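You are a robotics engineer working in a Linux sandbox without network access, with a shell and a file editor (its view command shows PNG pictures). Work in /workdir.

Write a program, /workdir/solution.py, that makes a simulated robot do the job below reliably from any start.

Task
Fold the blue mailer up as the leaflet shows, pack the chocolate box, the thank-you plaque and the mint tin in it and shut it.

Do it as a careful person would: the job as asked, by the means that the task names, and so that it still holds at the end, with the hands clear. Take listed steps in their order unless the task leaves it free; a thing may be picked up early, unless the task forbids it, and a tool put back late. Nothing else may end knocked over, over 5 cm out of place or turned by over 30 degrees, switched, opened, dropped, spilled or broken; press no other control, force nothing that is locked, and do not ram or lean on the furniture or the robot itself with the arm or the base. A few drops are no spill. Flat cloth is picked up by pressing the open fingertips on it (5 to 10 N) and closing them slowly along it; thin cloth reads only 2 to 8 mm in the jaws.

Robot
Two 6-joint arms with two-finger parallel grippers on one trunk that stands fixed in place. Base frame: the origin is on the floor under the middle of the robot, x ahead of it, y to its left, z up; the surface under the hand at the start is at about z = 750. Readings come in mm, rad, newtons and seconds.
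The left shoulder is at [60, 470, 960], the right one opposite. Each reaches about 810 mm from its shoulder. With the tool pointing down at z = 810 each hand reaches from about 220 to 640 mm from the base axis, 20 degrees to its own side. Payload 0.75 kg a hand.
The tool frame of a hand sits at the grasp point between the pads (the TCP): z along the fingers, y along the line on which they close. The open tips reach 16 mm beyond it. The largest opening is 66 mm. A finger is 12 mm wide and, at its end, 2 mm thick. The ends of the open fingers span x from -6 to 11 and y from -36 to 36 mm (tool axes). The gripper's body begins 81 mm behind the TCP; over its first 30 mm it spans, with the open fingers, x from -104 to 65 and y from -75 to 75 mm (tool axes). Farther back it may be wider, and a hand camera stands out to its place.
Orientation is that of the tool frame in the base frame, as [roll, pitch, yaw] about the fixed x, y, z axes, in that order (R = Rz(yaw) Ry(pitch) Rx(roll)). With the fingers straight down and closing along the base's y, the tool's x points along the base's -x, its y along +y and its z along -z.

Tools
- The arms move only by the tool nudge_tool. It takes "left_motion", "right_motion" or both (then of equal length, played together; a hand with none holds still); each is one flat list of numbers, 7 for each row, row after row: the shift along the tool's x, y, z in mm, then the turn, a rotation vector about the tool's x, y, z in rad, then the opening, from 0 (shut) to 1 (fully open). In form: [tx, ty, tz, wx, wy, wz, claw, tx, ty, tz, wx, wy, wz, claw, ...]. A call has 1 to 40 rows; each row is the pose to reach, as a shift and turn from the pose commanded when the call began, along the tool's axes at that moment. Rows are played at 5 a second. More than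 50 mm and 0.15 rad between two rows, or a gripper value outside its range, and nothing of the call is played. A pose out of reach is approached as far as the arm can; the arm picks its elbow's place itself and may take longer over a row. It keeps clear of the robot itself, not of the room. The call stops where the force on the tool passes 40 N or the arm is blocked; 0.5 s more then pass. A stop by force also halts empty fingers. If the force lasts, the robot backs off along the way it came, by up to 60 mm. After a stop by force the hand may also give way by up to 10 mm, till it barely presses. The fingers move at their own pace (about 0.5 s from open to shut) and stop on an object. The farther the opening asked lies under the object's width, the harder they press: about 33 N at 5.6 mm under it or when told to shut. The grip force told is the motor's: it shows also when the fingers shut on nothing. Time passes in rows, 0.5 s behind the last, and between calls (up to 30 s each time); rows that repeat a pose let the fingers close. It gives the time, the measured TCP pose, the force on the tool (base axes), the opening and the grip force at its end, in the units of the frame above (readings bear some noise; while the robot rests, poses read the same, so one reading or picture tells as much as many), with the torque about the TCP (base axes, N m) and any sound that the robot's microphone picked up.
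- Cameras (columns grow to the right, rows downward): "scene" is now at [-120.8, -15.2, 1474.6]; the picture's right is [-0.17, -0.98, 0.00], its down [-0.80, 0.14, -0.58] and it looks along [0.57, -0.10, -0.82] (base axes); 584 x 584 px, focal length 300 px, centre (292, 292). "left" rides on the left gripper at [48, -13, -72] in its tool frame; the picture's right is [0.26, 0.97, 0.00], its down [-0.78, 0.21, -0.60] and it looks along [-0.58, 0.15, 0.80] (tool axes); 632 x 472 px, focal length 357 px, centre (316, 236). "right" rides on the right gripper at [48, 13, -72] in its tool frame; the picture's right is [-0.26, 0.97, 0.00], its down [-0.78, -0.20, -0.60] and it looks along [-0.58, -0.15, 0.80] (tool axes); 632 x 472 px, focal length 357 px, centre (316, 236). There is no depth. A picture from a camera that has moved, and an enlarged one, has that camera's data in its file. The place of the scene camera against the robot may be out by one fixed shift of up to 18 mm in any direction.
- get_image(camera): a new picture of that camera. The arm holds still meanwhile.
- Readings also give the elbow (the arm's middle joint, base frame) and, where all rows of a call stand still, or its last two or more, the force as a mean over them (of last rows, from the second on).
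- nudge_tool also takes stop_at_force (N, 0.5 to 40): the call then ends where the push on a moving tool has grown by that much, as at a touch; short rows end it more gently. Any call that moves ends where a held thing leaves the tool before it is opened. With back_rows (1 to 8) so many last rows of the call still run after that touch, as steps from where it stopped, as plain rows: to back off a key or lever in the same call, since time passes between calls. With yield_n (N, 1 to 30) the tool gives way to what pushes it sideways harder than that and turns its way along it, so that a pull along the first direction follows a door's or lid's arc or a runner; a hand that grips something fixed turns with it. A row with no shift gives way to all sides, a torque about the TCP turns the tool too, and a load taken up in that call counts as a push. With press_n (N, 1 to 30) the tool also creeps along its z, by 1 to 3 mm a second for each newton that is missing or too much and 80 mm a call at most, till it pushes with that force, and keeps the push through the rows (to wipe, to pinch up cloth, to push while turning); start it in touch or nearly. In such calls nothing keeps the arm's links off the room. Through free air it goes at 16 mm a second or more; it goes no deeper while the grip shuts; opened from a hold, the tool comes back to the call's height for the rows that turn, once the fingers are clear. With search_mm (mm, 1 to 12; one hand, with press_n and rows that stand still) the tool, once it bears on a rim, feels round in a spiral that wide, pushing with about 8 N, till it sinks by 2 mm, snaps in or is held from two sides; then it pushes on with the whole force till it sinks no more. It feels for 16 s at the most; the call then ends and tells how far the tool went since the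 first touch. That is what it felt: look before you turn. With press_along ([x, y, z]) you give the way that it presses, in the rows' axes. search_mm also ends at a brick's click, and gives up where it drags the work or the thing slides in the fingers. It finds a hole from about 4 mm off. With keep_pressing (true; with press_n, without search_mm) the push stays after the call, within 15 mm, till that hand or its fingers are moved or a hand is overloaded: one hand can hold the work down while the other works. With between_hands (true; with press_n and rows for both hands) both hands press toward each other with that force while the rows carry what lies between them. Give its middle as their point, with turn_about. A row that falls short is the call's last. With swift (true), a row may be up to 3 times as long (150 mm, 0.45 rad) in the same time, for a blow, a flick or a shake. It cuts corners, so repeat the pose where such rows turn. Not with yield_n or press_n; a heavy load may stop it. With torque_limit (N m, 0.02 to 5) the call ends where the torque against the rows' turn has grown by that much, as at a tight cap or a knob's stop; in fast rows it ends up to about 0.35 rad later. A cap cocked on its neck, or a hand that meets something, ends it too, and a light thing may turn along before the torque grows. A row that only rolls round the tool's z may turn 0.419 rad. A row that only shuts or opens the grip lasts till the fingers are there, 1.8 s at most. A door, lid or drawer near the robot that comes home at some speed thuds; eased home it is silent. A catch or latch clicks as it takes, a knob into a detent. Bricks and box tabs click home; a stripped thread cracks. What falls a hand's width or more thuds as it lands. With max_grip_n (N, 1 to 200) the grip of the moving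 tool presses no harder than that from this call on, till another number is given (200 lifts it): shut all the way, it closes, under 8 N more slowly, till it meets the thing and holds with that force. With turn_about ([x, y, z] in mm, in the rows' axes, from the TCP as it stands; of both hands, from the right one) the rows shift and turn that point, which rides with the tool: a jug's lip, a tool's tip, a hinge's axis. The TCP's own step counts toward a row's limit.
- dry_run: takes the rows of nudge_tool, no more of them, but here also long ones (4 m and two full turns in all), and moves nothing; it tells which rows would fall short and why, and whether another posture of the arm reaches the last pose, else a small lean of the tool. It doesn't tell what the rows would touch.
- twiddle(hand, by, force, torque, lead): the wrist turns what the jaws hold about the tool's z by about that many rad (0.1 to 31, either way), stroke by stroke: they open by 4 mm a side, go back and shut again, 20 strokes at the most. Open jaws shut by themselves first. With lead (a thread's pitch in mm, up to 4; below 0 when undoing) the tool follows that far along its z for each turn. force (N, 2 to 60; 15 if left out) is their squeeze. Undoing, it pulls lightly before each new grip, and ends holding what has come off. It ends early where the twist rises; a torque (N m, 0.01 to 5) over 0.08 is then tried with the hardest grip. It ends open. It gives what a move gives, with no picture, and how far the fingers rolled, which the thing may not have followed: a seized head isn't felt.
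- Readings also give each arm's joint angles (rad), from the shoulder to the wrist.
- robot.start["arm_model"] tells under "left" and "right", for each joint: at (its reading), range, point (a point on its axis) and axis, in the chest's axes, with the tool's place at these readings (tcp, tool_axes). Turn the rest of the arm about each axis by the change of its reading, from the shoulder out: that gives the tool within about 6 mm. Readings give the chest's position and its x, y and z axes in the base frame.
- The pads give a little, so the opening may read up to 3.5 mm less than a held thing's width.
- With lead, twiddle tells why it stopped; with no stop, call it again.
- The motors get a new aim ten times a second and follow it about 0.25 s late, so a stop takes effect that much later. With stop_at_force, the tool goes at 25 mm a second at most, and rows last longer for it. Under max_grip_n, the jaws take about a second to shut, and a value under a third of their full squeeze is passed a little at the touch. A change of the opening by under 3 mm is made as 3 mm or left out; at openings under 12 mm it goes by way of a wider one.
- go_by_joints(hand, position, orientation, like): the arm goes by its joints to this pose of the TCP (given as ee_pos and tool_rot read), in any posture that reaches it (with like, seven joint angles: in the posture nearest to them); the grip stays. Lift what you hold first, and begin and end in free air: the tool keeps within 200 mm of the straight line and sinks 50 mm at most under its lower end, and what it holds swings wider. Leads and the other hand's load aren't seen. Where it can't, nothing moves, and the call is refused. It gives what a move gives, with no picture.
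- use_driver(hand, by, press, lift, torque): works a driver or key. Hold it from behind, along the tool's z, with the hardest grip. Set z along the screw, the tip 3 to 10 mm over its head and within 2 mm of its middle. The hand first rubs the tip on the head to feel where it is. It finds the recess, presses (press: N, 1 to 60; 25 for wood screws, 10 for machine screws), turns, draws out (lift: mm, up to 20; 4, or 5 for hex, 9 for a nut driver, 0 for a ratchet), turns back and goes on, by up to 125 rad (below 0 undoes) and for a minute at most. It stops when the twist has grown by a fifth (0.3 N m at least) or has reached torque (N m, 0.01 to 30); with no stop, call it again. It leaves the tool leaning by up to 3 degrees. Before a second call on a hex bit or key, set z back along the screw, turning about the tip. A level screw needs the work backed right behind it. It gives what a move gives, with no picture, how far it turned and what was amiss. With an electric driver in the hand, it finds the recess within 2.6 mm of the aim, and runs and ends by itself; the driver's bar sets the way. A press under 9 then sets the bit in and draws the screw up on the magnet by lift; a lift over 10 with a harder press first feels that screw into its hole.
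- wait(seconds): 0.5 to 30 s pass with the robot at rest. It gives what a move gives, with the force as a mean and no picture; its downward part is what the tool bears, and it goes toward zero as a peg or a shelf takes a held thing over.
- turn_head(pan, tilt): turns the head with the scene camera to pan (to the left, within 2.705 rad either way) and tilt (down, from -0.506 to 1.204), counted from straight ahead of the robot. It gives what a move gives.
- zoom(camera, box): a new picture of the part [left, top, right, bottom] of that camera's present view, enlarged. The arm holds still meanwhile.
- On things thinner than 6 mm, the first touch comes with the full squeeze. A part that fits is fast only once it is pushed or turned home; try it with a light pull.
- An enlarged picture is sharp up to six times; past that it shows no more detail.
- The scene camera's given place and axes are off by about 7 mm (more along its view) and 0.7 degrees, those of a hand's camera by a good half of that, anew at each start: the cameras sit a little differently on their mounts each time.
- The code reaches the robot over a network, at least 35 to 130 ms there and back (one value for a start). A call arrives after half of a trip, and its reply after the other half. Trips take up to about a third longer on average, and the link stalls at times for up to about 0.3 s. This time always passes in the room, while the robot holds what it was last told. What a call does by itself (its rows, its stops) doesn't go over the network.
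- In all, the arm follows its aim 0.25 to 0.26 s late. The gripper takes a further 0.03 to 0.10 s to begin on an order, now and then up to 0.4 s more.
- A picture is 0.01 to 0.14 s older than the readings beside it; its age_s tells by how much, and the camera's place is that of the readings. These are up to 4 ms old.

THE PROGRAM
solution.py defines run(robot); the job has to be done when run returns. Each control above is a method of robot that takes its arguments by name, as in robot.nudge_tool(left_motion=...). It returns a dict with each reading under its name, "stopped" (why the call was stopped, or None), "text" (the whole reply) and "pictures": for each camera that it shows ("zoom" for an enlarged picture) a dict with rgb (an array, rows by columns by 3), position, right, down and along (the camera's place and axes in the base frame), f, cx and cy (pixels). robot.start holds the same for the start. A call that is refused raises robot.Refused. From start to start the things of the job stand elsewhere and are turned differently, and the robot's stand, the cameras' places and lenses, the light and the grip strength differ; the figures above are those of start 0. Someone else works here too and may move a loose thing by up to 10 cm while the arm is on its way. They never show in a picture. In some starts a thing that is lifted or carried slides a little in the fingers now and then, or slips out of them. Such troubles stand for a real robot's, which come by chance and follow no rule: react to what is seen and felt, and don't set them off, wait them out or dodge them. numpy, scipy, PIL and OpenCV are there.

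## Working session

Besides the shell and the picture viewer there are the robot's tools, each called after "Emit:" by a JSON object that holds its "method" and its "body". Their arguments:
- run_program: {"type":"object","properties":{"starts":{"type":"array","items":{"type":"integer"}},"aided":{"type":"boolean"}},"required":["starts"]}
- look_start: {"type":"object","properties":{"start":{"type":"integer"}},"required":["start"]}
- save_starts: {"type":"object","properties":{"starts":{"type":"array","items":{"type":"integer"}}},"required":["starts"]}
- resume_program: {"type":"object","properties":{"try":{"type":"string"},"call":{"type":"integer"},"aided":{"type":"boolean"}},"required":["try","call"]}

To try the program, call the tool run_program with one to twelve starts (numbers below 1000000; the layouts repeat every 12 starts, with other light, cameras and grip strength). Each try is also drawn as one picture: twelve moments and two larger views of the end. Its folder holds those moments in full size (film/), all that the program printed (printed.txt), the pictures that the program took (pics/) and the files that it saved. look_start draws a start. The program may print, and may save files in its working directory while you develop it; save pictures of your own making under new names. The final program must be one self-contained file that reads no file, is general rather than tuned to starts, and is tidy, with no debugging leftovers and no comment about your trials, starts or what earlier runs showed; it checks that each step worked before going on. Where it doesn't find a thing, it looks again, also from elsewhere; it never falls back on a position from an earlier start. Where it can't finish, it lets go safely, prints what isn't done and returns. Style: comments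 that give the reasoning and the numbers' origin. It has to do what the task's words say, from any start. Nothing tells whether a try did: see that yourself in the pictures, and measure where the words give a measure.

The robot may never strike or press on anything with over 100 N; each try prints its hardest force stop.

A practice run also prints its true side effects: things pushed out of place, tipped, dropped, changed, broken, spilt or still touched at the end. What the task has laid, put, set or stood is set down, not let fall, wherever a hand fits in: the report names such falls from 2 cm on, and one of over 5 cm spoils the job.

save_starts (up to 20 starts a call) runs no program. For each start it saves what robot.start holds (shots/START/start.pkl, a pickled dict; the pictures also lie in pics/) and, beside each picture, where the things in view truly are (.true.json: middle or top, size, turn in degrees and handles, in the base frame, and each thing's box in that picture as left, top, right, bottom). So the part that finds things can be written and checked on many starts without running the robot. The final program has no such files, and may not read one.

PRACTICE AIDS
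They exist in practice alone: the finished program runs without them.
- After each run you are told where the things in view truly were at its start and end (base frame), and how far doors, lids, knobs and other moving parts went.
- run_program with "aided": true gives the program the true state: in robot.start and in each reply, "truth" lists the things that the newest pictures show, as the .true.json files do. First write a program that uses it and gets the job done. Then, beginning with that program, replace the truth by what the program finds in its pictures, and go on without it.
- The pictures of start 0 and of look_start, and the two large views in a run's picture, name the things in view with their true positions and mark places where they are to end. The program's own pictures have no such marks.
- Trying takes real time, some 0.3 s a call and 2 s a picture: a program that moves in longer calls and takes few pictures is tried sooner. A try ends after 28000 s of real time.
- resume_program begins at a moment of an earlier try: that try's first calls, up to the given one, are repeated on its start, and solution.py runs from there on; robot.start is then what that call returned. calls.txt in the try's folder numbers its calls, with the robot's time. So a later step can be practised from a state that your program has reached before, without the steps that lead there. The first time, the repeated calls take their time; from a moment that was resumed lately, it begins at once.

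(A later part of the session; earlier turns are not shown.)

```bash
cd /workdir; cat dev/src/p2.py; cat dev/L.py
```

```text
# ---------------------------------------------------------------------------------- pictures

class View:
    """A picture with its camera's place, as given and as corrected."""

    def __init__(self, picture):
        self.f, self.centre = picture['f'], np.array([picture['cx'], picture['cy']])
        self.given = np.array(picture['position']), np.c_[picture['right'], picture['down'], picture['along']]
        self.eye, self.axes = self.given
        self.covered = np.zeros(picture['rgb'].shape[:2], np.uint8)
        self.rgb = cv2.GaussianBlur(picture['rgb'].astype(np.float32), (0, 0), 0.7)
        red, blue = self.rgb[..., 0], self.rgb[..., 2]
        self.chroma = blue - red
        # In light or shade the card's (b - r) / (b + r) is over 0.3; table and robot stay under 0.1.
        self.blue = np.clip((self.chroma / (blue + red + 12) - 0.1) / 0.2, 0, 1)

    def project(self, points, camera=None):
        eye, axes = camera or (self.eye, self.axes)
        local = (points - eye) @ axes
        return self.centre + self.f * local[..., :2] / np.maximum(local[..., 2:], 1)

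    def on_level(self, pixels, z):
        rays = np.c_[(pixels - self.centre) / self.f, np.ones(len(pixels))] @ self.axes.T
        return self.eye + rays * (z - self.eye[2]) / rays[:, 2:]

    def pixels_per_mm(self, point):
        return self.f / ((point - self.eye) @ self.axes[:, 2])

    @staticmethod
    def sample(image, pixels, outside=0.0):
        return ndimage.map_coordinates(image, [pixels[..., 1] - 0.5, pixels[..., 0] - 0.5], order=1, cval=outside)

    def cover(self, balls):
        for centre, radius in balls:
            cv2.circle(self.covered, tuple(int(k) for k in self.project(centre)),
                       int(radius * abs(self.pixels_per_mm(centre))), 1, -1)

    def unseen(self, points):
        """Which points lie behind the deck or behind an arm."""
        rays = points - self.eye
        hidden = (points + rays * (DECK_Z - points[..., 2:]) / rays[..., 2:])[..., 0] < DECK_X + 6
        hidden &= (points[..., 2] < DECK_Z) & (self.eye[2] > DECK_Z)
        return hidden | (self.sample(self.covered, self.project(points)) > 0)


def shifted(camera, change):
    """A camera moved by change[:3] and turned by change[3:] degrees, both along its own axes."""
    eye, axes = camera
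    return eye + axes @ change[:3], axes @ rotmat(np.radians(change[3:]))


class Edges:
    """Where the rims of the panels should show in a view, and where the blue really ends near them.

    A rim shows against the table, or, where it is cut, by the brown flutes of its cut face.
    """

    def __init__(self, view, frames, reach, names=PANELS, against_table=False):
        parts = []
        for name in names:
            (rot, origin), panel = frames[name], PANELS[name]
            lift = MID * np.sign((view.eye - origin) @ rot[:, 2])
            local, count = panel.rim + [0, 0, lift], len(panel.rim)
            parts.append((np.full(count, name, object), local, local @ rot.T + origin, panel.outward @ rot.T,
                          np.tile(rot[:, 2], (count, 1)), panel.cut))
        owner, local, points, outward, normal, cut = map(np.concatenate, zip(*parts))
        rays = unit(points - view.eye)
        squareness = np.abs((rays * normal).sum(1))
        cut_face = -(rays * outward).sum(1) * CARD
        hidden, backed = view.unseen(points), np.zeros(len(points), bool)
        for name, frame in frames.items():
            depth, gap = self._pierce(view.eye, points, name, frame)
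            hidden |= (owner != name) & (gap < 1.5) & (depth < 0.998)
            backed |= (owner != name) & (self._pierce(view.eye, points + 3 * outward, name, frame)[1] < 0.5)
        pixels = view.project(points)
        margin = np.minimum(pixels, np.array(view.blue.shape[::-1]) - pixels).min(1)
        use = ~hidden & (squareness > 0.15) & (margin > 6) & ((points - view.eye) @ view.axes[:, 2] > 20)
        use &= ~backed if against_table else ~backed | (cut & (cut_face > 1.2))
        pixels, points, outward = pixels[use], points[use], outward[use]
        along = unit(view.project(points + np.cross(outward, normal[use])) - pixels)
        across = along[:, ::-1] * [1, -1]
        across *= np.sign(((view.project(points + outward) - pixels) * across).sum(1))[:, None]
        offset, found = self._search(view, pixels, across, reach, against_table)
        self.expected = owner[use]
        self.owner, self.local, self.points = self.expected[found], local[use][found], points[found]
        self.seen, self.across = (pixels + across * offset[:, None])[found], across[found]
        self.offset, self.view = offset[found], view

    @staticmethod
    def _pierce(eye, points, name, frame):
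        """Where the rays to the points meet a panel: as a share of their length, and how far they miss it."""
        rot, origin = frame
        start, rays = (eye - origin) @ rot, (points - eye) @ rot
        steep = np.where(np.abs(rays[:, 2]) < 1e-6, 1e-6, rays[:, 2])
        depth = -start[2] / steep
        slant = np.minimum(MID * np.hypot(rays[:, 0], rays[:, 1]) / np.abs(steep), 30)
        return depth, PANELS[name].outside(start + rays * depth[:, None]) - slant

    @staticmethod
    def _search(view, pixels, across, reach, against_table):
        """The steepest fall of the blue within reach pixels of each point, to a part of a pixel."""
        steps = np.arange(-reach - 5, reach + 5.01, 0.5)
        lines = pixels[:, None] + across[:, None] * steps[None, :, None]
        blue, chroma = view.sample(view.blue, lines), view.sample(view.chroma, lines)

        def ahead(values, shift):
            return values[:, 10 + shift:len(steps) - 10 + shift]

        good = ahead(blue, -5) - np.minimum(ahead(blue, 3), ahead(blue, 6)) > 0.5
        if against_table:     # the table is redder than the card; the black fingers are not
            red = view.sample(view.rgb[..., 0], lines)
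            good &= ahead(red, 10) > np.maximum(1.3 * ahead(red, -5), 30)
        fall = (ahead(chroma, -1) - ahead(chroma, 1)) / (np.abs(ahead(chroma, -5)) + 10)
        merit = np.where(good, fall, 0) * (1 - 0.4 * np.abs(steps[10:-10]) / reach)
        rows, best = np.arange(len(pixels)), merit.argmax(1)
        window = np.clip(best[:, None] + np.arange(-3, 4), 0, fall.shape[1] - 1)
        weight = np.maximum((ahead(chroma, -1) - ahead(chroma, 1))[rows[:, None], window], 1e-3)**2
        return (steps[10:-10][window] * weight).sum(1) / weight.sum(1), merit[rows, best] > 0.08

    def misfit(self, frames=None, camera=None):
        """Pixels by which the found edges miss the rims, for other folds or another camera."""
        points = self.points
        if frames:
            points = points.copy()
            for name in set(self.owner):
                mine = self.owner == name
                points[mine] = self.local[mine] @ frames[name][0].T + frames[name][1]
        return ((self.view.project(points, camera) - self.seen) * self.across).sum(1)

    def support(self, names=PANELS):
        """How many rim points of these panels were found, and how many should have been."""
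        return tuple(sum(name in names for name in owners) for owners in (self.owner, self.expected))


def robust_fit(misfit, spread, scale, start=None):
    """Least squares in which errors well over scale count for little.

    spread is how far each unknown is expected to lie from 0.
    """
    spread = np.array(spread, float)
    x = np.zeros(len(spread)) if start is None else start
    for _ in range(8):
        errors = misfit(x) / scale
        slopes = np.array([(misfit(x + step) / scale - errors) * 1e3 for step in np.diag(spread * 1e-3)])
        weighted = slopes / (1 + errors**2)
        step = np.linalg.solve(weighted @ slopes.T + np.eye(len(x)), -weighted @ errors - x / spread)
        x = x + step * spread
        if np.abs(step).max() < 0.002:
            break
    return x


def face_points(angles):
    """Points spread over all the card, in the mailer's own frame."""
    frames = panel_frames((0, 0, 0), angles)
    return np.concatenate([PANELS[name].face @ rot.T + origin for name, (rot, origin) in frames.items()])


def search_mailer(view, pose, angles, span=160, turn=48):
    """The pose near the given one at which most of the card falls on blue."""
    points = face_points(angles)[::6]
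    for span, turn, count in ((span, turn, 21), (span / 8, turn / 6, 9), (span / 32, turn / 24, 7)):
        blue = cv2.GaussianBlur(view.blue, (0, 0), span / count * view.pixels_per_mm(placed(pose)[1]) + 0.1)
        shifts = grid(*[np.linspace(-span, span, count)] * 2, [0]) + [*pose[:2], 0]
        scores = []
        for yaw in pose[2] + np.linspace(-turn, turn, count):
            spots = (points @ rz(yaw).T)[None] + shifts[:, None]
            score = np.where(view.unseen(spots), 0.6, view.sample(blue, view.project(spots), 0.6)).mean(1)
            scores.append((score.max(), *shifts[score.argmax(), :2], yaw))
        pose = np.array(max(scores)[1:])
    return pose


def fit_mailer(view, pose, angles, free, reaches=(10, 5, 2.5)):
    """Refines the pose and the free fold angles; reaches are in mm. Also gives the edges that fit."""
    scale = view.pixels_per_mm(placed(pose)[1])
    pose, angles = np.array(pose, float), dict(angles)

    def changed(x):
        return pose + x[:3], {**angles, **{name: angles[name] + d for name, d in zip(free, x[3:])}}

    for reach in reaches:
        edges = Edges(view, panel_frames(pose, angles), reach * scale)
        pose, angles = changed(robust_fit(lambda x: edges.misfit(panel_frames(*changed(x))),
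                                          [20, 20, 10] + [3] * len(free), reach * scale / 3))
    return pose, angles, Edges(view, panel_frames(pose, angles), 2 * scale)


def carried(name, unless=()):
    """A panel and those that hang on it, short of the ones in unless."""
    return [name] + [below for child, panel in PANELS.items() if panel.parent == name and child not in unless
                     for below in carried(child, unless)]


def scan_angle(view, pose, angles, name, low, high, unknown=()):
    """The fold angle at which most of a panel's rim lies on edges of the picture."""
    reach, names = 2.5 * view.pixels_per_mm(placed(pose)[1]), carried(name, unknown)

    def score(angle):
        edges = Edges(view, panel_frames(pose, {**angles, name: angle}), reach, names)
        return (1.5 - 0.5 * np.abs(edges.offset) / reach).sum() - 0.5 * len(edges.expected)

    return max(np.arange(low, high + 0.1, 2.0), key=score)


def table_colour(view):
    """The grey table's colour, which carries the light's and the camera's cast."""
    spots = grid(np.arange(240, 560, 10), np.arange(-480, 480, 10), [TABLE])
    pixels = view.project(spots[~view.unseen(spots)])
    colours = np.stack([view.sample(view.rgb[..., k], pixels) for k in range(3)], 1)
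    return np.median(colours[(colours[:, 0] > 0.7 * colours[:, 2]) & (colours.sum(1) > 150)], axis=0)


def thing_outline(view, name, grey):
    """The convex outline, in pixels, of the largest patch of a thing's colour over the table, or None."""
    logs = np.log(view.rgb / grey + 0.01)
    tint = np.stack([logs[..., 0] - logs[..., 1], logs[..., 1] - logs[..., 2]], -1)
    mask = np.linalg.norm(tint - TINTS[name], axis=-1) < 0.45 * np.linalg.norm(TINTS[name])
    # Thin fringes and the flutes' brown go; the gaps that the lettering leaves are closed.
    size = int(5 * view.pixels_per_mm(np.array([400, 0, TABLE]))) | 1
    mask = cv2.morphologyEx((mask & (view.rgb.max(2) > 15)).astype(np.uint8), cv2.MORPH_CLOSE, np.ones((3, 3)))
    mask = cv2.morphologyEx(mask, cv2.MORPH_OPEN, cv2.getStructuringElement(cv2.MORPH_ELLIPSE, (size, size)))
    best = None
    for contour in cv2.findContours(mask, cv2.RETR_EXTERNAL, cv2.CHAIN_APPROX_NONE)[0]:
        spot = view.on_level(contour[:, 0].mean(0, keepdims=True), TABLE + 15)[0]
        area = cv2.contourArea(contour) / view.pixels_per_mm(spot)**2
        if 150 < spot[0] < 750 and abs(spot[1]) < 620 and 400 < area < 12000 and (best is None or area > best[0]):
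            best = area, cv2.convexHull(contour)[:, 0] + 0.5


def fit_thing(view, name, outline, floor=0):
    """The pose of a thing that lies flat at height floor, and by how many mm its outline misses."""
    size = np.array(THINGS[name], float)
    corners = grid([-0.5, 0.5], [-0.5, 0.5], [0, 1]) * size + [0, 0, floor]
    ways = np.array([rz(a)[:2, 0] for a in range(0, 360, 5)])
    extent = (outline @ ways.T).max(0)
    middle = view.on_level(outline.mean(0, keepdims=True), TABLE + floor + size[2] / 2)[0]
    scale = view.pixels_per_mm(middle)

    def misfit(pose):
        rot, origin = placed(pose)
        errors = ((view.project(corners @ rot.T + origin) @ ways.T).max(0) - extent) / scale
        return errors - np.clip(errors.mean(), 0, 1 + 1.5 / scale)     # blur takes a little off all round

    guesses = [np.r_[middle[:2], yaw] for yaw in range(0, 180, 30)]
    pose = min((guess + robust_fit(lambda x: misfit(guess + x), [50, 50, 50], 6) for guess in guesses),
               key=lambda pose: misfit(pose).std())
    return pose, np.sqrt(np.mean(misfit(pose)**2))


# ---------------------------------------------------------------------------------- calibration

class Calibration:
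    """What is wrong in the readings: for each arm an offset of each joint, a shift of its foot and
    a shift and turn of its camera; for the scene camera a shift and turn."""

    # Expected sizes, from the task's figures: degrees for joints and turns, mm for shifts.
    ARM_SPREAD = [2, 1.5, 1.5, 5, 2, 3] + [6] * 3 + [4] * 3 + [0.5] * 3
    SPREAD = np.array(ARM_SPREAD * 2 + [12] * 3 + [1] * 3, float)

    def __init__(self):
        self.values = np.zeros(len(self.SPREAD))
        self.shots = []     # (camera, view, read joint angles, number of the blank's pose)
        self.poses = []     # where the blank lay
        self.mounts = {}    # each hand camera's given place and axes in its tool frame

    def arm(self, hand, values=None):
        part = (self.values if values is None else values)[15 * HANDS.index(hand):]
        return np.radians(part[:6]), part[6:9], part[9:15]

    def camera(self, name, view, q=None, values=None):
        values = self.values if values is None else values
        if name == 'scene':
            return shifted(view.given, values[30:36])
        offsets, shift, mount = self.arm(name, values)
        (tcp, rot), (eye, axes) = forward(name, q + offsets), self.mounts[name]
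        return shifted((tcp + shift + rot @ eye, rot @ axes), mount)

    def blank_at(self, pose):
        """The pictures that follow show the flat blank near this pose."""
        self.poses.append(np.array(pose, float))

    def add(self, name, view, q=None):
        """Takes in a picture of the flat blank, with its camera set roughly right."""
        if name != 'scene':
            tcp, rot = forward(name, q)
            self.mounts.setdefault(name, ((view.given[0] - tcp) @ rot, rot.T @ view.given[1]))
        view.eye, view.axes = self.camera(name, view, q)
        frames = panel_frames(self.poses[-1], {})
        if name != 'scene':
            self._aim(view, frames)
        for reach in (24, 12, 6, 3) if name != 'scene' else (8, 4):
            edges = Edges(view, frames, reach, against_table=True)
            camera = view.eye, view.axes
            change = robust_fit(lambda x: edges.misfit(camera=shifted(camera, x)), [10] * 3 + [3] * 3, reach / 4)
            view.eye, view.axes = shifted(camera, change)
        self.shots.append((name, view, q, len(self.poses) - 1))

    @staticmethod
    def _aim(view, frames):
        """Turns a hand camera till blue lies inside the blank's outline and table outside it."""
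        inside = np.concatenate([(PANELS[n].rim - 10 * PANELS[n].outward) @ r.T + o for n, (r, o) in frames.items()])
        outside = np.concatenate([(PANELS[n].rim + 14 * PANELS[n].outward) @ r.T + o for n, (r, o) in frames.items()])
        clear = np.min([PANELS[n].outside((outside - o) @ r) for n, (r, o) in frames.items()], axis=0) > 8
        vote = np.where((view.blue < 0.5) & (view.rgb.max(2) < 45), 0, view.blue - 0.5)     # fingers abstain
        vote = cv2.GaussianBlur(vote.astype(np.float32), (0, 0), 5)

        def score(turn):
            camera = shifted((view.eye, view.axes), np.r_[0, 0, 0, turn])
            return (view.sample(vote, view.project(inside[clear], camera)).sum()
                    - view.sample(vote, view.project(outside[clear], camera)).sum())

        turns = grid(np.arange(-12, 12.1, 2), np.arange(-12, 12.1, 2), np.arange(-10, 10.1, 2.5))
        view.eye, view.axes = shifted((view.eye, view.axes), np.r_[0, 0, 0, max(turns, key=score)])

    def _fingertips(self, hand, reach):
        """Ties a hand camera to its open fingertips: gives their misfit as a function of the unknowns."""
        views = [view for name, view, _, _ in self.shots if name == hand]
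        # The fingers stand still in all of a hand's pictures, dark against whatever passes behind them.
        image, view = np.percentile([view.rgb[..., 2] for view in views], 70, axis=0), views[0]
        camera = shifted(self.mounts[hand], self.arm(hand)[2])
        points, across = [], []
        for side in (1, -1):
            lines = [np.linspace(a, b, 14) * [1, side, 1] for a, b in FINGER_EDGES]
            middle = view.project(np.concatenate(lines), camera).mean(0)
            for line in lines:
                first, last = view.project(line[[0, -1]], camera)
                normal = unit(last - first)[::-1] * [1, -1]
                points.extend(line)
                across.extend([normal * np.sign(normal @ (first - middle))] * len(line))
        points, across = np.array(points), np.array(across)
        steps, pixels = np.arange(-reach, reach + 0.1, 0.2), view.project(points, camera)
        lines = pixels[:, None] + across[:, None] * steps[None, :, None]
        rise = view.sample(image, lines + across[:, None]) - view.sample(image, lines - across[:, None])
        seen = pixels + across * steps[rise.argmax(1), None]
        return lambda x: ((view.project(points, shifted(self.mounts[hand], self.arm(hand, x)[2])) - seen)
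                          * across).sum(1)

    def solve(self):
        """Fits all unknowns to all pictures; gives each picture's share of rim found within 2 pixels."""
        size = len(self.SPREAD)
        for reach, scale in ((3, 20), (12, 4), (5, 1.2), (3, 0.8)):
            found = [Edges(view, panel_frames(self.poses[k], {}), reach, against_table=True)
                     for _, view, _, k in self.shots]
            tips = [self._fingertips(hand, reach + 2) for hand in self.mounts if scale < 10]

            def misfit(x):
                errors = [tip(x) for tip in tips]
                for (name, view, q, k), edges in zip(self.shots, found):
                    # Moving the blank looks the same as moving the camera the other way.
                    eye, axes = self.camera(name, view, q, x[:size])
                    (rot, origin), (new_rot, new_origin) = placed(self.poses[k]), placed(
                        self.poses[k] + x[size + 3 * k:size + 3 * k + 3])
                    back = rot @ new_rot.T
                    errors.append(edges.misfit(camera=(origin + back @ (eye - new_origin), back @ axes)))
                return np.concatenate(errors)

            spread = np.r_[self.SPREAD, [30, 30, 10] * len(self.poses)]
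            x = robust_fit(misfit, spread, scale, np.r_[self.values, np.zeros(len(spread) - size)])
            self.values = x[:size]
            self.poses = list(self.poses + x[size:].reshape(-1, 3))
            for name, view, q, _ in self.shots:
                view.eye, view.axes = self.camera(name, view, q)
        return [Edges(view, panel_frames(self.poses[k], {}), 2, against_table=True).support()
                for _, view, _, k in self.shots]
import pickle,json,time,glob,sys,os
for f in sorted(glob.glob('/workdir/dev/src/p*.py')): exec(compile(open(f).read(),f,'exec'))
np.set_printoptions(suppress=True,linewidth=200)
def qread(r,h):
    return inverse(h,np.array(r[h+'_ee_pos']),Rotation.from_euler('xyz',r[h+'_tool_rot']).as_matrix(),np.delete(r[h+'_joint angles'],2)*JOINT_SIGN[h])
def draw(view,pose,angles,out=None,reach=2,**k):
    im=np.clip(255*(view.rgb/255)**0.7,0,255).astype(np.uint8).copy(); F=panel_frames(pose,angles)
    for n,(R,t) in F.items():
        q=view.project(np.c_[PANELS[n].outline,np.zeros(len(PANELS[n].outline))]@R.T+t); cv2.polylines(im,[np.round(np.clip(q-0.5,-3000,3000)*8).astype(np.int32)],True,(255,255,255),1,cv2.LINE_AA,3) if k.get('wire') else None
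    e=Edges(view,F,reach*view.pixels_per_mm(placed(pose)[1]))
    for p in e.seen: cv2.circle(im,tuple(np.round(p-0.5).astype(int)),1,(0,255,0),-1)
    if out: cv2.imwrite(out,im[...,::-1])
    return im
```

```bash
cd /workdir; sed -n 1,270p dev/mot1.py
```

```text
import cv2
TIP=np.array([3.6,0,15.4]); TABLE=750.
LAG=np.radians([0.1,0.85,0.47,0.25,0.2,0.15]); SAG=np.radians([0,0.7,0.25,0,0.15,0])
KP=np.array([50,265,227,14,45,10.4])
def proj(p,X):
    d=np.asarray(X)-p['position']; z=d@p['along']
    return np.stack([p['cx']+p['f']*(d@p['right'])/z, p['cy']+p['f']*(d@p['down'])/z],-1)
def aim(direction,xhint):
    z=unit(direction); x=unit(np.asarray(xhint,float)-z*(z@xhint)); return np.c_[x,np.cross(z,x),z]
def tool(h,az,tilt,roll=0):
    """fingers lean by tilt from straight down, pointing toward azimuth az; roll 0: rail level, hand camera underneath"""
    return Rz(az)@Ry(-tilt)@DOWN@Rz(roll)
class Dev:
    def __init__(s, robot, state=None):
        s.r = robot; s.last = robot.start; s.log=[]; s.n=0
        s.cmd = {h: (np.array(robot.start[h+'_ee_pos']), rpy(robot.start[h+'_tool_rot'])) for h in HANDS}
        s.claw = {h: robot.start[h+'_width']/66 for h in HANDS}
        s.off={'left':np.radians([-1.09,-0.31,0.58,2.97,0.67,-1.64]),'right':np.radians([1.77,0.34,-0.35,-6.45,-0.26,1.83])}
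        s.shift={'left':np.array([5.5,-1.8,-0.9]),'right':np.array([-3.2,6.3,-1.])}
        s.qw={h:joints(s.last,h) for h in HANDS}; s.dir={h:np.zeros(6) for h in HANDS}
        s.tip={h:TIP.copy() for h in HANDS}; s.fing={h:0 for h in HANDS}; s.c=np.zeros(3); s.Rb=np.eye(3); s.bias={h:np.zeros(6) for h in HANDS}; s.F={h:np.zeros(3) for h in HANDS}
        if state: s.__dict__.update(pickle.loads(state))
    def state(s): return pickle.dumps({k:getattr(s,k) for k in ('cmd','claw','qw','dir','c','Rb','n','off','shift','bias','F','fing')})
    def call(s,name,**kw):
        r=getattr(s.r,name)(**kw); s.n+=1
        if 'left_ee_pos' in r: s.last=r
        return r
    def note(s,**kw): s.log.append(dict(n=s.n,state=s.state(),r={k:v for k,v in s.last.items() if k not in('text','pictures')},**kw))
    def box(s,c,yaw): s.c=np.array([c[0],c[1],TABLE]); s.Rb=Rz(yaw)
    def qread(s,h): return ik(h,np.array(s.last[h+'_ee_pos']),rpy(s.last[h+'_tool_rot']),joints(s.last,h))
    def toff(s,h,c=None): return TIP+[0,s.fing[h]*33*(s.claw[h] if c is None else c),0]
    def tip_of(s,h,q,c=None):
        P,R=fk(h,q+s.off[h]); return s.Rb.T@(P+s.shift[h]+R@s.toff(h,c)-s.c), s.Rb.T@R
    def at(s,h): return s.tip_of(h,s.qread(h))
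    def want(s,h): return s.tip_of(h,s.qw[h])
    def solve(s,h,T,R,near,c=None):
        R=s.Rb@R; q=ik(h,s.c+s.Rb@np.asarray(T,float)-R@s.toff(h,c)-s.shift[h],R,near+s.off[h])
        if q is None or not within(q-s.off[h],0.02): raise RuntimeError(f'{h} cannot reach {np.round(T)} {q}')
        return q-s.off[h]
    def sync(s,h,T,R):
        q=s.solve(h,T,R,s.qw[h]); P,Rr=fk(h,q)
        like=q*(np.array([-1,1,1,-1,1,-1]) if h=='left' else 1)
        s.call('go_by_joints',hand=h,position=[float(x) for x in P],orientation=[float(x) for x in Rot.from_matrix(Rr).as_euler('xyz')],like=[float(x) for x in np.insert(like,2,0)])
        s.dir[h]=np.sign(q-s.qw[h]); s.qw[h]=q; s.cmd[h]=(P,Rr); s.note(kind='sync')
    def run(s,kw={},**ways):
        """ways: hand -> list of (tip, R, claw, rows); rows may be None"""
        paths={}
        for h,way in ways.items():
            T0,R0=s.want(h); q=s.qw[h]; path=[]; F0=s.F[h]; c0=s.claw[h]
            for T,R,c,*n in way:
                if len(T)==6:
                    q=T; path.append((q,c,np.zeros(3))); T0,R0=s.tip_of(h,q,c); F0=np.zeros(3); c0=c; continue
                T=np.array(T,float); R=R0 if R is None else R; w=rotvec(R0.T@R)
                F=np.array(n[1],float) if len(n)>1 else np.zeros(3)
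                n=n[0] if n and n[0] else max(1,int(np.ceil(np.linalg.norm(T-T0)/30)),int(np.ceil(np.linalg.norm(w)/0.11)))
                for i in range(1,n+1):
                    ci=c0+(c-c0)*i/n; q=s.solve(h,T0+(T-T0)*i/n,R0@rotmat(w*i/n),q,ci); path.append((q,ci,F0+(F-F0)*i/n))
                T0,R0,F0,c0=T,R,F,c
            paths[h]=path
        n=max(len(p) for p in paths.values()); aims={}
        for h,p in paths.items():
            aims[h]=[(*s.cmd[h],s.claw[h])]
            for q,c,F in list(p)+[p[-1]]*(n-len(p)):
                s.dir[h]=np.clip(s.dir[h]+(q-s.qw[h])/np.radians(0.15),-1,1); s.qw[h]=q
                P,R,ax,pt=chain(h,q); s.F[h]=F
                aims[h].append((*fk(h,q-SAG+LAG*s.dir[h]+s.bias[h]+np.cross(ax,P+R@s.toff(h,c)-pt)@(s.Rb@F)/1000/KP),c))
        fine={h:[] for h in paths}
        for i in range(n):
            k=max(int(max(np.linalg.norm(a[i+1][0]-a[i][0])/48,np.linalg.norm(rotvec(a[i][1].T@a[i+1][1]))/0.145))+1 for a in aims.values())
            for h,a in aims.items():
                (P0,R0,c0),(P1,R1,c1)=a[i:i+2]
                fine[h]+=[(P0+(P1-P0)*j/k,R0@rotmat(rotvec(R0.T@R1)*j/k),c0+(c1-c0)*j/k) for j in range(1,k+1)]
        i=0; N=len(fine[h]); s.heard=''
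        while i<N:
            args={}; before=dict(s.cmd)
            for h,p in fine.items():
                p0,R0=s.cmd[h]; rows=[]
                for P,R,c in p[i:i+40]: rows+=list(R0.T@(P-p0))+list(rotvec(R0.T@R))+[min(max(c,0),1)]
                args[h+'_motion']=[float(x) for x in rows]; s.cmd[h]=(P,R); s.claw[h]=c
            s.call('nudge_tool',**args,**kw); s.note(kind='move',hands=list(paths)); i0=i; i+=40
            extra=[l for l in s.last['text'].split('\n') if not l.startswith(('left','right','chest','head','time_s','stopped'))]
            if extra: print(s.n,extra); s.heard+=str(extra)
            for k in s.last:
                if 'out of reach' in k: raise RuntimeError(k+s.last[k])
            if s.last['stopped']:
                print(s.n,'STOPPED',s.last['stopped'][:90])
                for h in HANDS: s.cmd[h]=(np.array(s.last[h+'_ee_pos']),rpy(s.last[h+'_tool_rot']))
                if 'held thing' in s.last['stopped']:
                    i=min(i0+int(s.last['stopped'].split()[3])-1,N-1)
                    for h in HANDS:
                        if h not in fine: fine[h]=[(*before[h],s.claw[h])]*N
                    continue
                for h in HANDS: s.qw[h]=s.qread(h); s.dir[h]*=0; s.bias[h]*=0; s.F[h]=np.zeros(3)
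                s.note(kind='stop')
                raise RuntimeError('stopped')
        return s.last
    def posture(s,h,T,R,c,flip=False):
        Rw=s.Rb@R; q1=ik(h,s.c+s.Rb@np.asarray(T,float)-Rw@s.toff(h,c)-s.shift[h],Rw)
        if flip: q1=q1+[0,0,0,np.pi,-2*q1[4],np.pi]
        q1=q1-s.off[h]; q1[[3,5]]=(q1[[3,5]]+np.pi)%(2*np.pi)-np.pi
        if not within(q1,0.02): raise RuntimeError(f'{h} posture {q1}')
        return q1
    def jrows(s,h,q0,q1,c):
        for n in range(1,200):
            qs=[q0+(q1-q0)*i/n for i in range(n+1)]; path=[fk(h,q) for q in qs]
            if np.abs(q1-q0).max()/n<0.2 and all(np.linalg.norm(a[0]-b[0])<35 and np.linalg.norm(rotvec(a[1].T@b[1]))<0.12 for a,b in zip(path,path[1:])): break
        return [(q,None,c) for q in qs[1:]]
    def jway(s,h,T,R,c,flip=False):
        q0=s.qw[h]; q1=s.posture(h,T,R,c,flip)
        if q0[4]*q1[4]<0:
            m=q0+(q1-q0)*q0[4]/(q0[4]-q1[4]); e=np.array([0,0,0,0,0.2*np.sign(q0[4]),0])
            s.run(**{h:s.jrows(h,q0,m+e,c)}); s.hop(h,m-e); q0=m-e
        return s.jrows(h,q0,q1,c)
    def hop(s,h,q):
        P,Rr=fk(h,q); like=q*(np.array([-1,1,1,-1,1,-1]) if h=='left' else 1); t=s.last['time_s']
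        s.call('go_by_joints',hand=h,position=[float(x) for x in P],orientation=[float(x) for x in Rot.from_matrix(Rr).as_euler('xyz')],like=[float(x) for x in np.insert(like,2,0)])
        s.dir[h]=np.clip(s.dir[h]+(q-s.qw[h])/np.radians(0.15),-1,1); s.qw[h]=q; s.cmd[h]=(P,Rr); s.bias[h]=np.zeros(6); s.note(kind='sync')
        print(s.n,'hop',h,round(s.last['time_s']-t,1),np.degrees(joints(s.last,h)-q).round(1))
    def learn(s,*hands,gain=0.5):
        for h in hands or HANDS: s.bias[h]=s.bias[h]+gain*np.array([.5,1,1,1,1,1])*(s.qw[h]-s.qread(h))
        s.note(kind='learn')
    def qs(s):
        for h in HANDS: print(h,s.last[h+'_joint angles'],'bias',np.degrees(s.bias[h]).round(2))
    def pic(s,cam,box=None):
        r=s.call('get_image',camera=cam) if box is None else s.call('zoom',camera=cam,box=[float(b) for b in box])
        p=r['pictures'][cam if box is None else 'zoom']
        if cam=='scene' and box is None: s.scene=p
        s.note(kind='pic',cam=cam,pic=p,truth=r.get('truth')); s.truth=r.get('truth') or []
        return p
    def view(s,at=(0,0,30),half=200,tag=''):
        if not hasattr(s,'scene'): s.pic('scene')
        X=s.c+s.Rb@np.array(at,float); q=proj(s.scene,X); w=half*s.scene['f']/((X-s.scene['position'])@s.scene['along'])
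        s.pic('scene',[q[0]-w,q[1]-w,q[0]+w,q[1]+w]); ang(s,'view',None,[])
    def angles(s,tag=''):
        short=lambda n:''.join(w[0] for w in n.split()[2:]) if 'lid' not in n else n[12:].replace('left ','l').replace('right ','r').replace('lid wing','wing')
        out=[f"{short(t['name'])}={t['now']:.0f}" for t in sorted(s.truth,key=lambda t:t['name']) if 'now' in t]
        b=[f"box {t['centre']} {t['yaw']+90} tilt {t['tilt']}" for t in s.truth if t['name']=='blue mailer']
        print(f'[{s.n}]',tag,*b,*out)
    def show(s,tag='',hands=HANDS):
        for h in hands:
            T,R=s.at(h); Tw,Rw=s.want(h)
            print(f'[{s.n}]',tag,h[0],'tip',T.round(1),'err',(T-Tw).round(1),'rot',np.degrees(rotvec(R@Rw.T)).round(1),'F',(s.Rb.T@s.last[h+'_contact_force']).round(1),'w',s.last[h+'_width'])
def run(robot):
    np.set_printoptions(suppress=True,linewidth=200)
    D=Dev(robot,STATE)
    try: main(D)
    except Exception as e:
        import traceback; print('ERROR',repr(e)[:200],[(f.name,f.lineno) for f in traceback.extract_tb(e.__traceback__)][:5])
    finally:
        pickle.dump(D.log,open('log.pkl','wb'))
def short(n): return ''.join(w[0] for w in n.split()[2:]) if 'lid' not in n else n[12:].replace('left ','l').replace('right ','r').replace('lid wing','wing')
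SEEN={}
def ang(D,tag='',cam='left',hands=('left',)):
    if cam: D.pic(cam)
    new={short(t['name']):round(t['now']) for t in sorted(D.truth,key=lambda t:t['name']) if 'now' in t}
    txt=' '.join(f'{k}={v}' for k,v in new.items() if SEEN.get(k,0)!=v); SEEN.update(new)
    print(D.n,tag,txt,*[(t['centre'],t['yaw']+90,t['tilt']) for t in D.truth if t['name']=='blue mailer'], *[D.at(h)[0].round(1) for h in hands])
def locate(D):
    """box pose from the true pivots"""
    M={'left outer wall':(0,98.1),'right outer wall':(0,-98.1),'front wall':(-56.5,0),'back wall':(56.5,0)}
    D.pic('scene'); A=[];B=[];yaws=[]
    for t in D.truth:
        k=t['name'][12:]
        if k in M: A.append(M[k]);B.append(t['pivot'][:2])
        if t['name']=='blue mailer': A.append((0,0));B.append(t['centre'][:2])
        if k in ('left outer wall','right outer wall'): yaws.append(np.arctan(t['axis'][1]/t['axis'][0]))
    A=np.array(A,float);B=np.array(B,float); a=A-A.mean(0); b=B-B.mean(0)
    yaw=np.arctan2((a[:,0]*b[:,1]-a[:,1]*b[:,0]).sum(),(a*b).sum()) if len(A)>1 else 0
    if yaws: yaw=(yaw+np.mean(yaws))/2
    c=B.mean(0)-rz(yaw)[:2,:2]@A.mean(0); D.box(c,np.degrees(yaw)); D.note(kind='locate')
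    print(D.n,'box',c.round(1),round(np.degrees(yaw),1),' '.join(f"{short(t['name'])}={t['now']:.0f}" for t in sorted(D.truth,key=lambda t:t['name']) if 'now' in t and abs(t['now'])>0.9))
def pad(h,opening=66): return np.array([3.6,SIDE[h]*opening/2,15.4])
def here(D,h,dz=0,claw=None):
    T,R=D.want(h); return (T+[0,0,dz],R,D.claw[h] if claw is None else claw)
def setdown(D,**spots):
    """spots: hand -> (xy, R, claw, z, force)"""
    D.run(**{h:[([*p[0],p[3]+14],p[1],p[2])] for h,p in spots.items()}); D.learn(*spots)
    D.run(**{h:[([*p[0],p[3]],p[1],p[2],3,[0,0,-p[4]])] for h,p in spots.items()})
def scene_ang(D,tag='',hands=HANDS): ang(D,tag,'scene',hands)
def hold(D,h,xy,R,claw,force=16):
    D.fing[h]=0
    D.run(**{h:[([*xy,110],R,claw),([*xy,17],R,claw)]}); D.learn(h)
    D.run(**{h:[([*xy,3],R,claw,3,[0,0,-force])]})
def follow(D,h):
    """the box goes with the holding fingertips"""
    T,R=D.at(h); T0,R0=D.held; d=(T-T0)*[1,1,0]; a=rotvec(R@R0.T)[2]
    print(D.n,'follow',d.round(1),round(np.degrees(a),1))
def ear(D,h,end,first=False,z=32,tilt=62,wait=3,look=False):
    s=SIDE[h]; R=tool(h,-90*s,tilt); D.fing[h]=-end*s
    P=lambda n,v,dz=0:[end*(56.5-n),s*v,z+dz]
    F=lambda n,v:[-end*n,-s*v,0]
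    if first: D.run(**{h:D.jway(h,P(-55,175,60),R,0,flip=True)})
    D.run(**{h:[(P(-55,175,15),R,0),(P(-55,165),R,0)]}); D.learn(h)
    D.run(**{h:[(P(-55,132),R,0),(P(0,132),R,0,4,F(1,0)),(P(16,126),R,0.3,2,F(1,0.5))]})
    if look: D.show('peg',[h]); scene_ang(D,'',[])
    D.run(**{h:[(P(24,112),R,0.7,2,F(0.5,1.5)),(P(26,95),R,0.85,2,F(0,2)),(P(24,80),R,0.85,2,F(0,2)),(P(20,66),R,0.6,2,F(0,2)),(P(14,58),R,0.4,2,F(0,1))]})
    if look: D.show('peg',[h]); D.view([0,s*60,50],170)
    D.run(**{h:[(P(3,58),R,0.07,3)]}); D.call('wait',seconds=wait); D.show('pinch',[h])
    if look: D.view([0,s*60,50],170)
    D.run(**{h:[(P(30,62),R,0.8,3),(P(48,75),R,1,2),(P(48,165),R,1)]}); scene_ang(D,'ear',[h])
def side_up(D,h,U=0,skip=False):
    s=SIDE[h]; D.fing[h]=s; RT=lambda t:tool(h,-90*s,t,-90*s)
    def arc(piv,a,r,t,Fr=0,Ft=0,n=1,off=0.4,c=1):
        a=np.radians(a); e=np.array([0,s*np.cos(a),np.sin(a)]); k=np.array([0,-s*np.sin(a),np.cos(a)])
        return (np.array([U,s*piv,1.4])+r*e-off*k,RT(t),c,n,-Fr*e+Ft*k)
    if not skip:
        D.run(**{h:D.jway(h,[U,s*259,70],RT(20),1)})
        setdown(D,**{h:((U,s*259),RT(20),1,0.6,1)}); D.show('down',[h])
        D.run(**{h:[arc(176.7,0,74.8,20,5,-1,4)]}); D.show('poke',[h])
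    D.run(**{h:[arc(176.7,a,74.8,20,5,1.2) for a in (3,6,9,12,16,20,25,30,35,40,45,50)]}); ang(D,'up',h,[h])
    D.run(**{h:[arc(176.7,46,92,20,n=2),arc(176.7,9,92,45,n=4),([U,s*258,8],RT(58),1),([U,s*216,6],RT(58),1,3)]}); ang(D,'under',h,[h])
    D.run(**{h:[arc(98.1,a,np.interp(a,[0,60,98],[117,104,96]),np.interp(a,[10,90],[58,80]),0,1,2 if a<30 else 1,1.4) for a in (10,20,30,40,50,60,70,80,88)]}); scene_ang(D,'raised',[h])
def side_roll(D,h,U=0,look=True):
    s=SIDE[h]; D.fing[h]=s; RT=lambda t:Ry(-np.interp(t,[0,55],[18,0]))@tool(h,-90*s,t,-90*s)
    at=lambda z,t,w,n=2,F=(0,0),v=100.5:([U,s*v,z],RT(t),w/66,n,[0,-s*F[0],-F[1]])
    D.run(**{h:[at(75,80,66,F=(1,0)),at(57,80,66,F=(2,0)),at(56,76,42,F=(2,0))]}); scene_ang(D,'',[h])
    for t,F in ((62,(4,1.5)),(48,(3.5,3)),(34,(2,4)),(20,(0.5,4))):
        D.run(**{h:[at(56,t,42,3,F)]}); scene_ang(D,f't{t}',[h])
    D.view([0,s*80,60],150)
    D.run(**{h:[at(52,8,38,3,(0,3)),at(44,0,34,3,(0,2))]}); scene_ang(D,'t0',[h])
    D.run(**{h:[at(34,0,22,4,(0,1))]}); scene_ang(D,'w22',[h])
    D.run(**{h:[at(33,0,6,3)]}); D.call('wait',seconds=1); D.show('shut',[h]); D.view([0,s*80,60],150)
def fork(phi,r,v,tilt,n=None,up=0,F=None):
    h='right'; s=-1
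    Q=Ry(-phi); roll=min(phi,40+(phi-40)*0.6,85); elev=np.interp(phi,[60,140,165],[0,14,24])
    F=min(phi/10,1)*0.26*np.radians(0.45*phi+6)/r*1000 if F is None else F
    return (np.array([56.5,0,1.4])+Q@np.array([r,s*v,up]),Rx(-elev)@Ry(-roll)@tool(h,90,tilt,90),1,n,Q@[0,0,F])
def front_wall(D,V=30,top=152):
    h='right'
    RH=tool('left',-75,40,-90); HP=[36,84]
    D.run(left=[here(D,'left',50),([-50,120,70],None,0)],right=[([100,-230,130],None,1)])
    D.fing[h]=1; RF=lambda lean,t=12:Rx(lean)@tool(h,0,t,-90)
    D.run(left=D.jway('left',[-10,110,45],RH,0),right=D.jway(h,[-120,-130,90],RF(8),1))
    D.run(right=[([-138,V,40],RF(8),1)],left=[([*HP,30],RH,0)]); D.learn()
    setdown(D,left=(HP,RH,0,3,16),right=((-138,V),RF(8),1,0.6,1)); D.show()
    def arc(a,r,Fr=0,Ft=0,n=1,off=0.4):
        lean=np.interp(a,[50,100],[8,20]); c=np.interp(a,[90,130],[1,0.4])
        a=np.radians(a); e=np.array([-np.cos(a),0,np.sin(a)]); t=np.array([np.sin(a),0,np.cos(a)])
        return (np.array([-56.5,V,1.4])+r*e-off*t,RF(lean),c,n,-Fr*e+Ft*t)
    Ft=lambda a,r:0.26*np.radians(min(a,0.45*a+6))/r*1000
    D.run(right=[arc(0,74,6,-1,4)],left=[([*HP,3],RH,0,4,[-3,-1,-16])]); D.show('poke')
    D.run(right=[arc(a,74,6,1+Ft(a,74)) for a in (3,6,9,12,16,20,25,30,35,40,45,50)]); ang(D,'up',h,HANDS)
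    D.run(right=[arc(48,90,n=2),arc(10,84,n=3),arc(10,60,n=2)]+[arc(a,60,0,Ft(a,60),2 if a<50 else 1,off=1.4) for a in range(20,131,10)])
    D.run(right=[arc(a,60,0,Ft(a,60),1,1.4) for a in np.linspace(136,top-4,3)]); D.call('wait',seconds=7); D.show(); D.view([-20,30,50],200)
    D.run(right=[arc(a,60,0,max(0,(a-88)/13),1,1.4) for a in range(140,59,-10)]+[([-95,V,110],None,1),([-95,-150,110],None,1)],left=[([*HP,3],RH,0,9,[0,0,-16])]); scene_ang(D)
    D.run(left=[here(D,'left',30),([0,110,110],None,0)]); locate(D)
def side_under(D,h,U=0,stand=False):
    s=SIDE[h]; D.fing[h]=s; RT=lambda t:tool(h,-90*s,t,-90*s)
    def arc(piv,a,r,t,Fr=0,Ft=0,n=1,off=0.4,c=1):
        a=np.radians(a); e=np.array([0,s*np.cos(a),np.sin(a)]); k=np.array([0,-s*np.sin(a),np.cos(a)])
        return (np.array([U,s*piv,1.4])+r*e-off*k,RT(t),c,n,-Fr*e+Ft*k)
    D.run(**{h:D.jway(h,[U,s*259,70],RT(20),1)})
    if stand:
        D.run(**{h:[([-90,s*170,100],None,0),([-90,s*70,62],None,0),([-60,s*70,62],None,0,4,[1,0,0]),([-90,s*70,62],None,0,3),([-90,s*170,100],None,0),([U,s*259,70],None,1)]}); scene_ang(D,'stood',[h])
    setdown(D,**{h:((U,s*259),RT(20),1,0.6,1)})
    D.run(**{h:[arc(176.7,0,74.8,20,5,-1,4)]+[arc(176.7,a,74.8,20,5,1.2) for a in (3,6,9,12,16,20,25,30,35,40,45,50)]}); ang(D,'up',h,[h])
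    side_raise(D,h,U)
def side_raise(D,h,U=0):
    s=SIDE[h]; RT=lambda t:tool(h,-90*s,t,-90*s)
    def arc(piv,a,r,t,Fr=0,Ft=0,n=1,off=0.4,c=1):
        a=np.radians(a); e=np.array([0,s*np.cos(a),np.sin(a)]); k=np.array([0,-s*np.sin(a),np.cos(a)])
        return (np.array([U,s*piv,1.4])+r*e-off*k,RT(t),c,n,-Fr*e+Ft*k)
    D.run(**{h:[arc(176.7,46,92,20,n=2),([U,s*330,60],RT(30),1)]})
    D.fing[h]=-s
    D.run(**{h:[([U,s*266,30],RT(44),0,4),([U,s*264,7],RT(44),0,2)]}); D.learn(h)
    D.run(**{h:[([U,s*240,6],RT(44),0,3)]+[arc(98.1,a,np.interp(a,[2,12,24,40,60,90],[141,136,126,112,101,98]),np.interp(a,[2,12,24,90],[44,58,66,62]),0,0.8,2 if a<30 else 1,1.4,0) for a in (6,12,18,24,32,40,50,60,70,80,88,93)]}); scene_ang(D,'raised',[h])
def side_roll(D,h,U=0,look=True):
    s=SIDE[h]; D.fing[h]=-s; RT=lambda t:Ry(-np.interp(t,[0,55],[18,0]))@tool(h,-90*s,t,-90*s)
    def at(B,C,a,t,w,F=None,n=2):
        B,P=np.radians([B,B+C]); d=lambda x:np.array([0,-s*np.sin(x),np.cos(x)]); k=d(P+np.pi/2)
```

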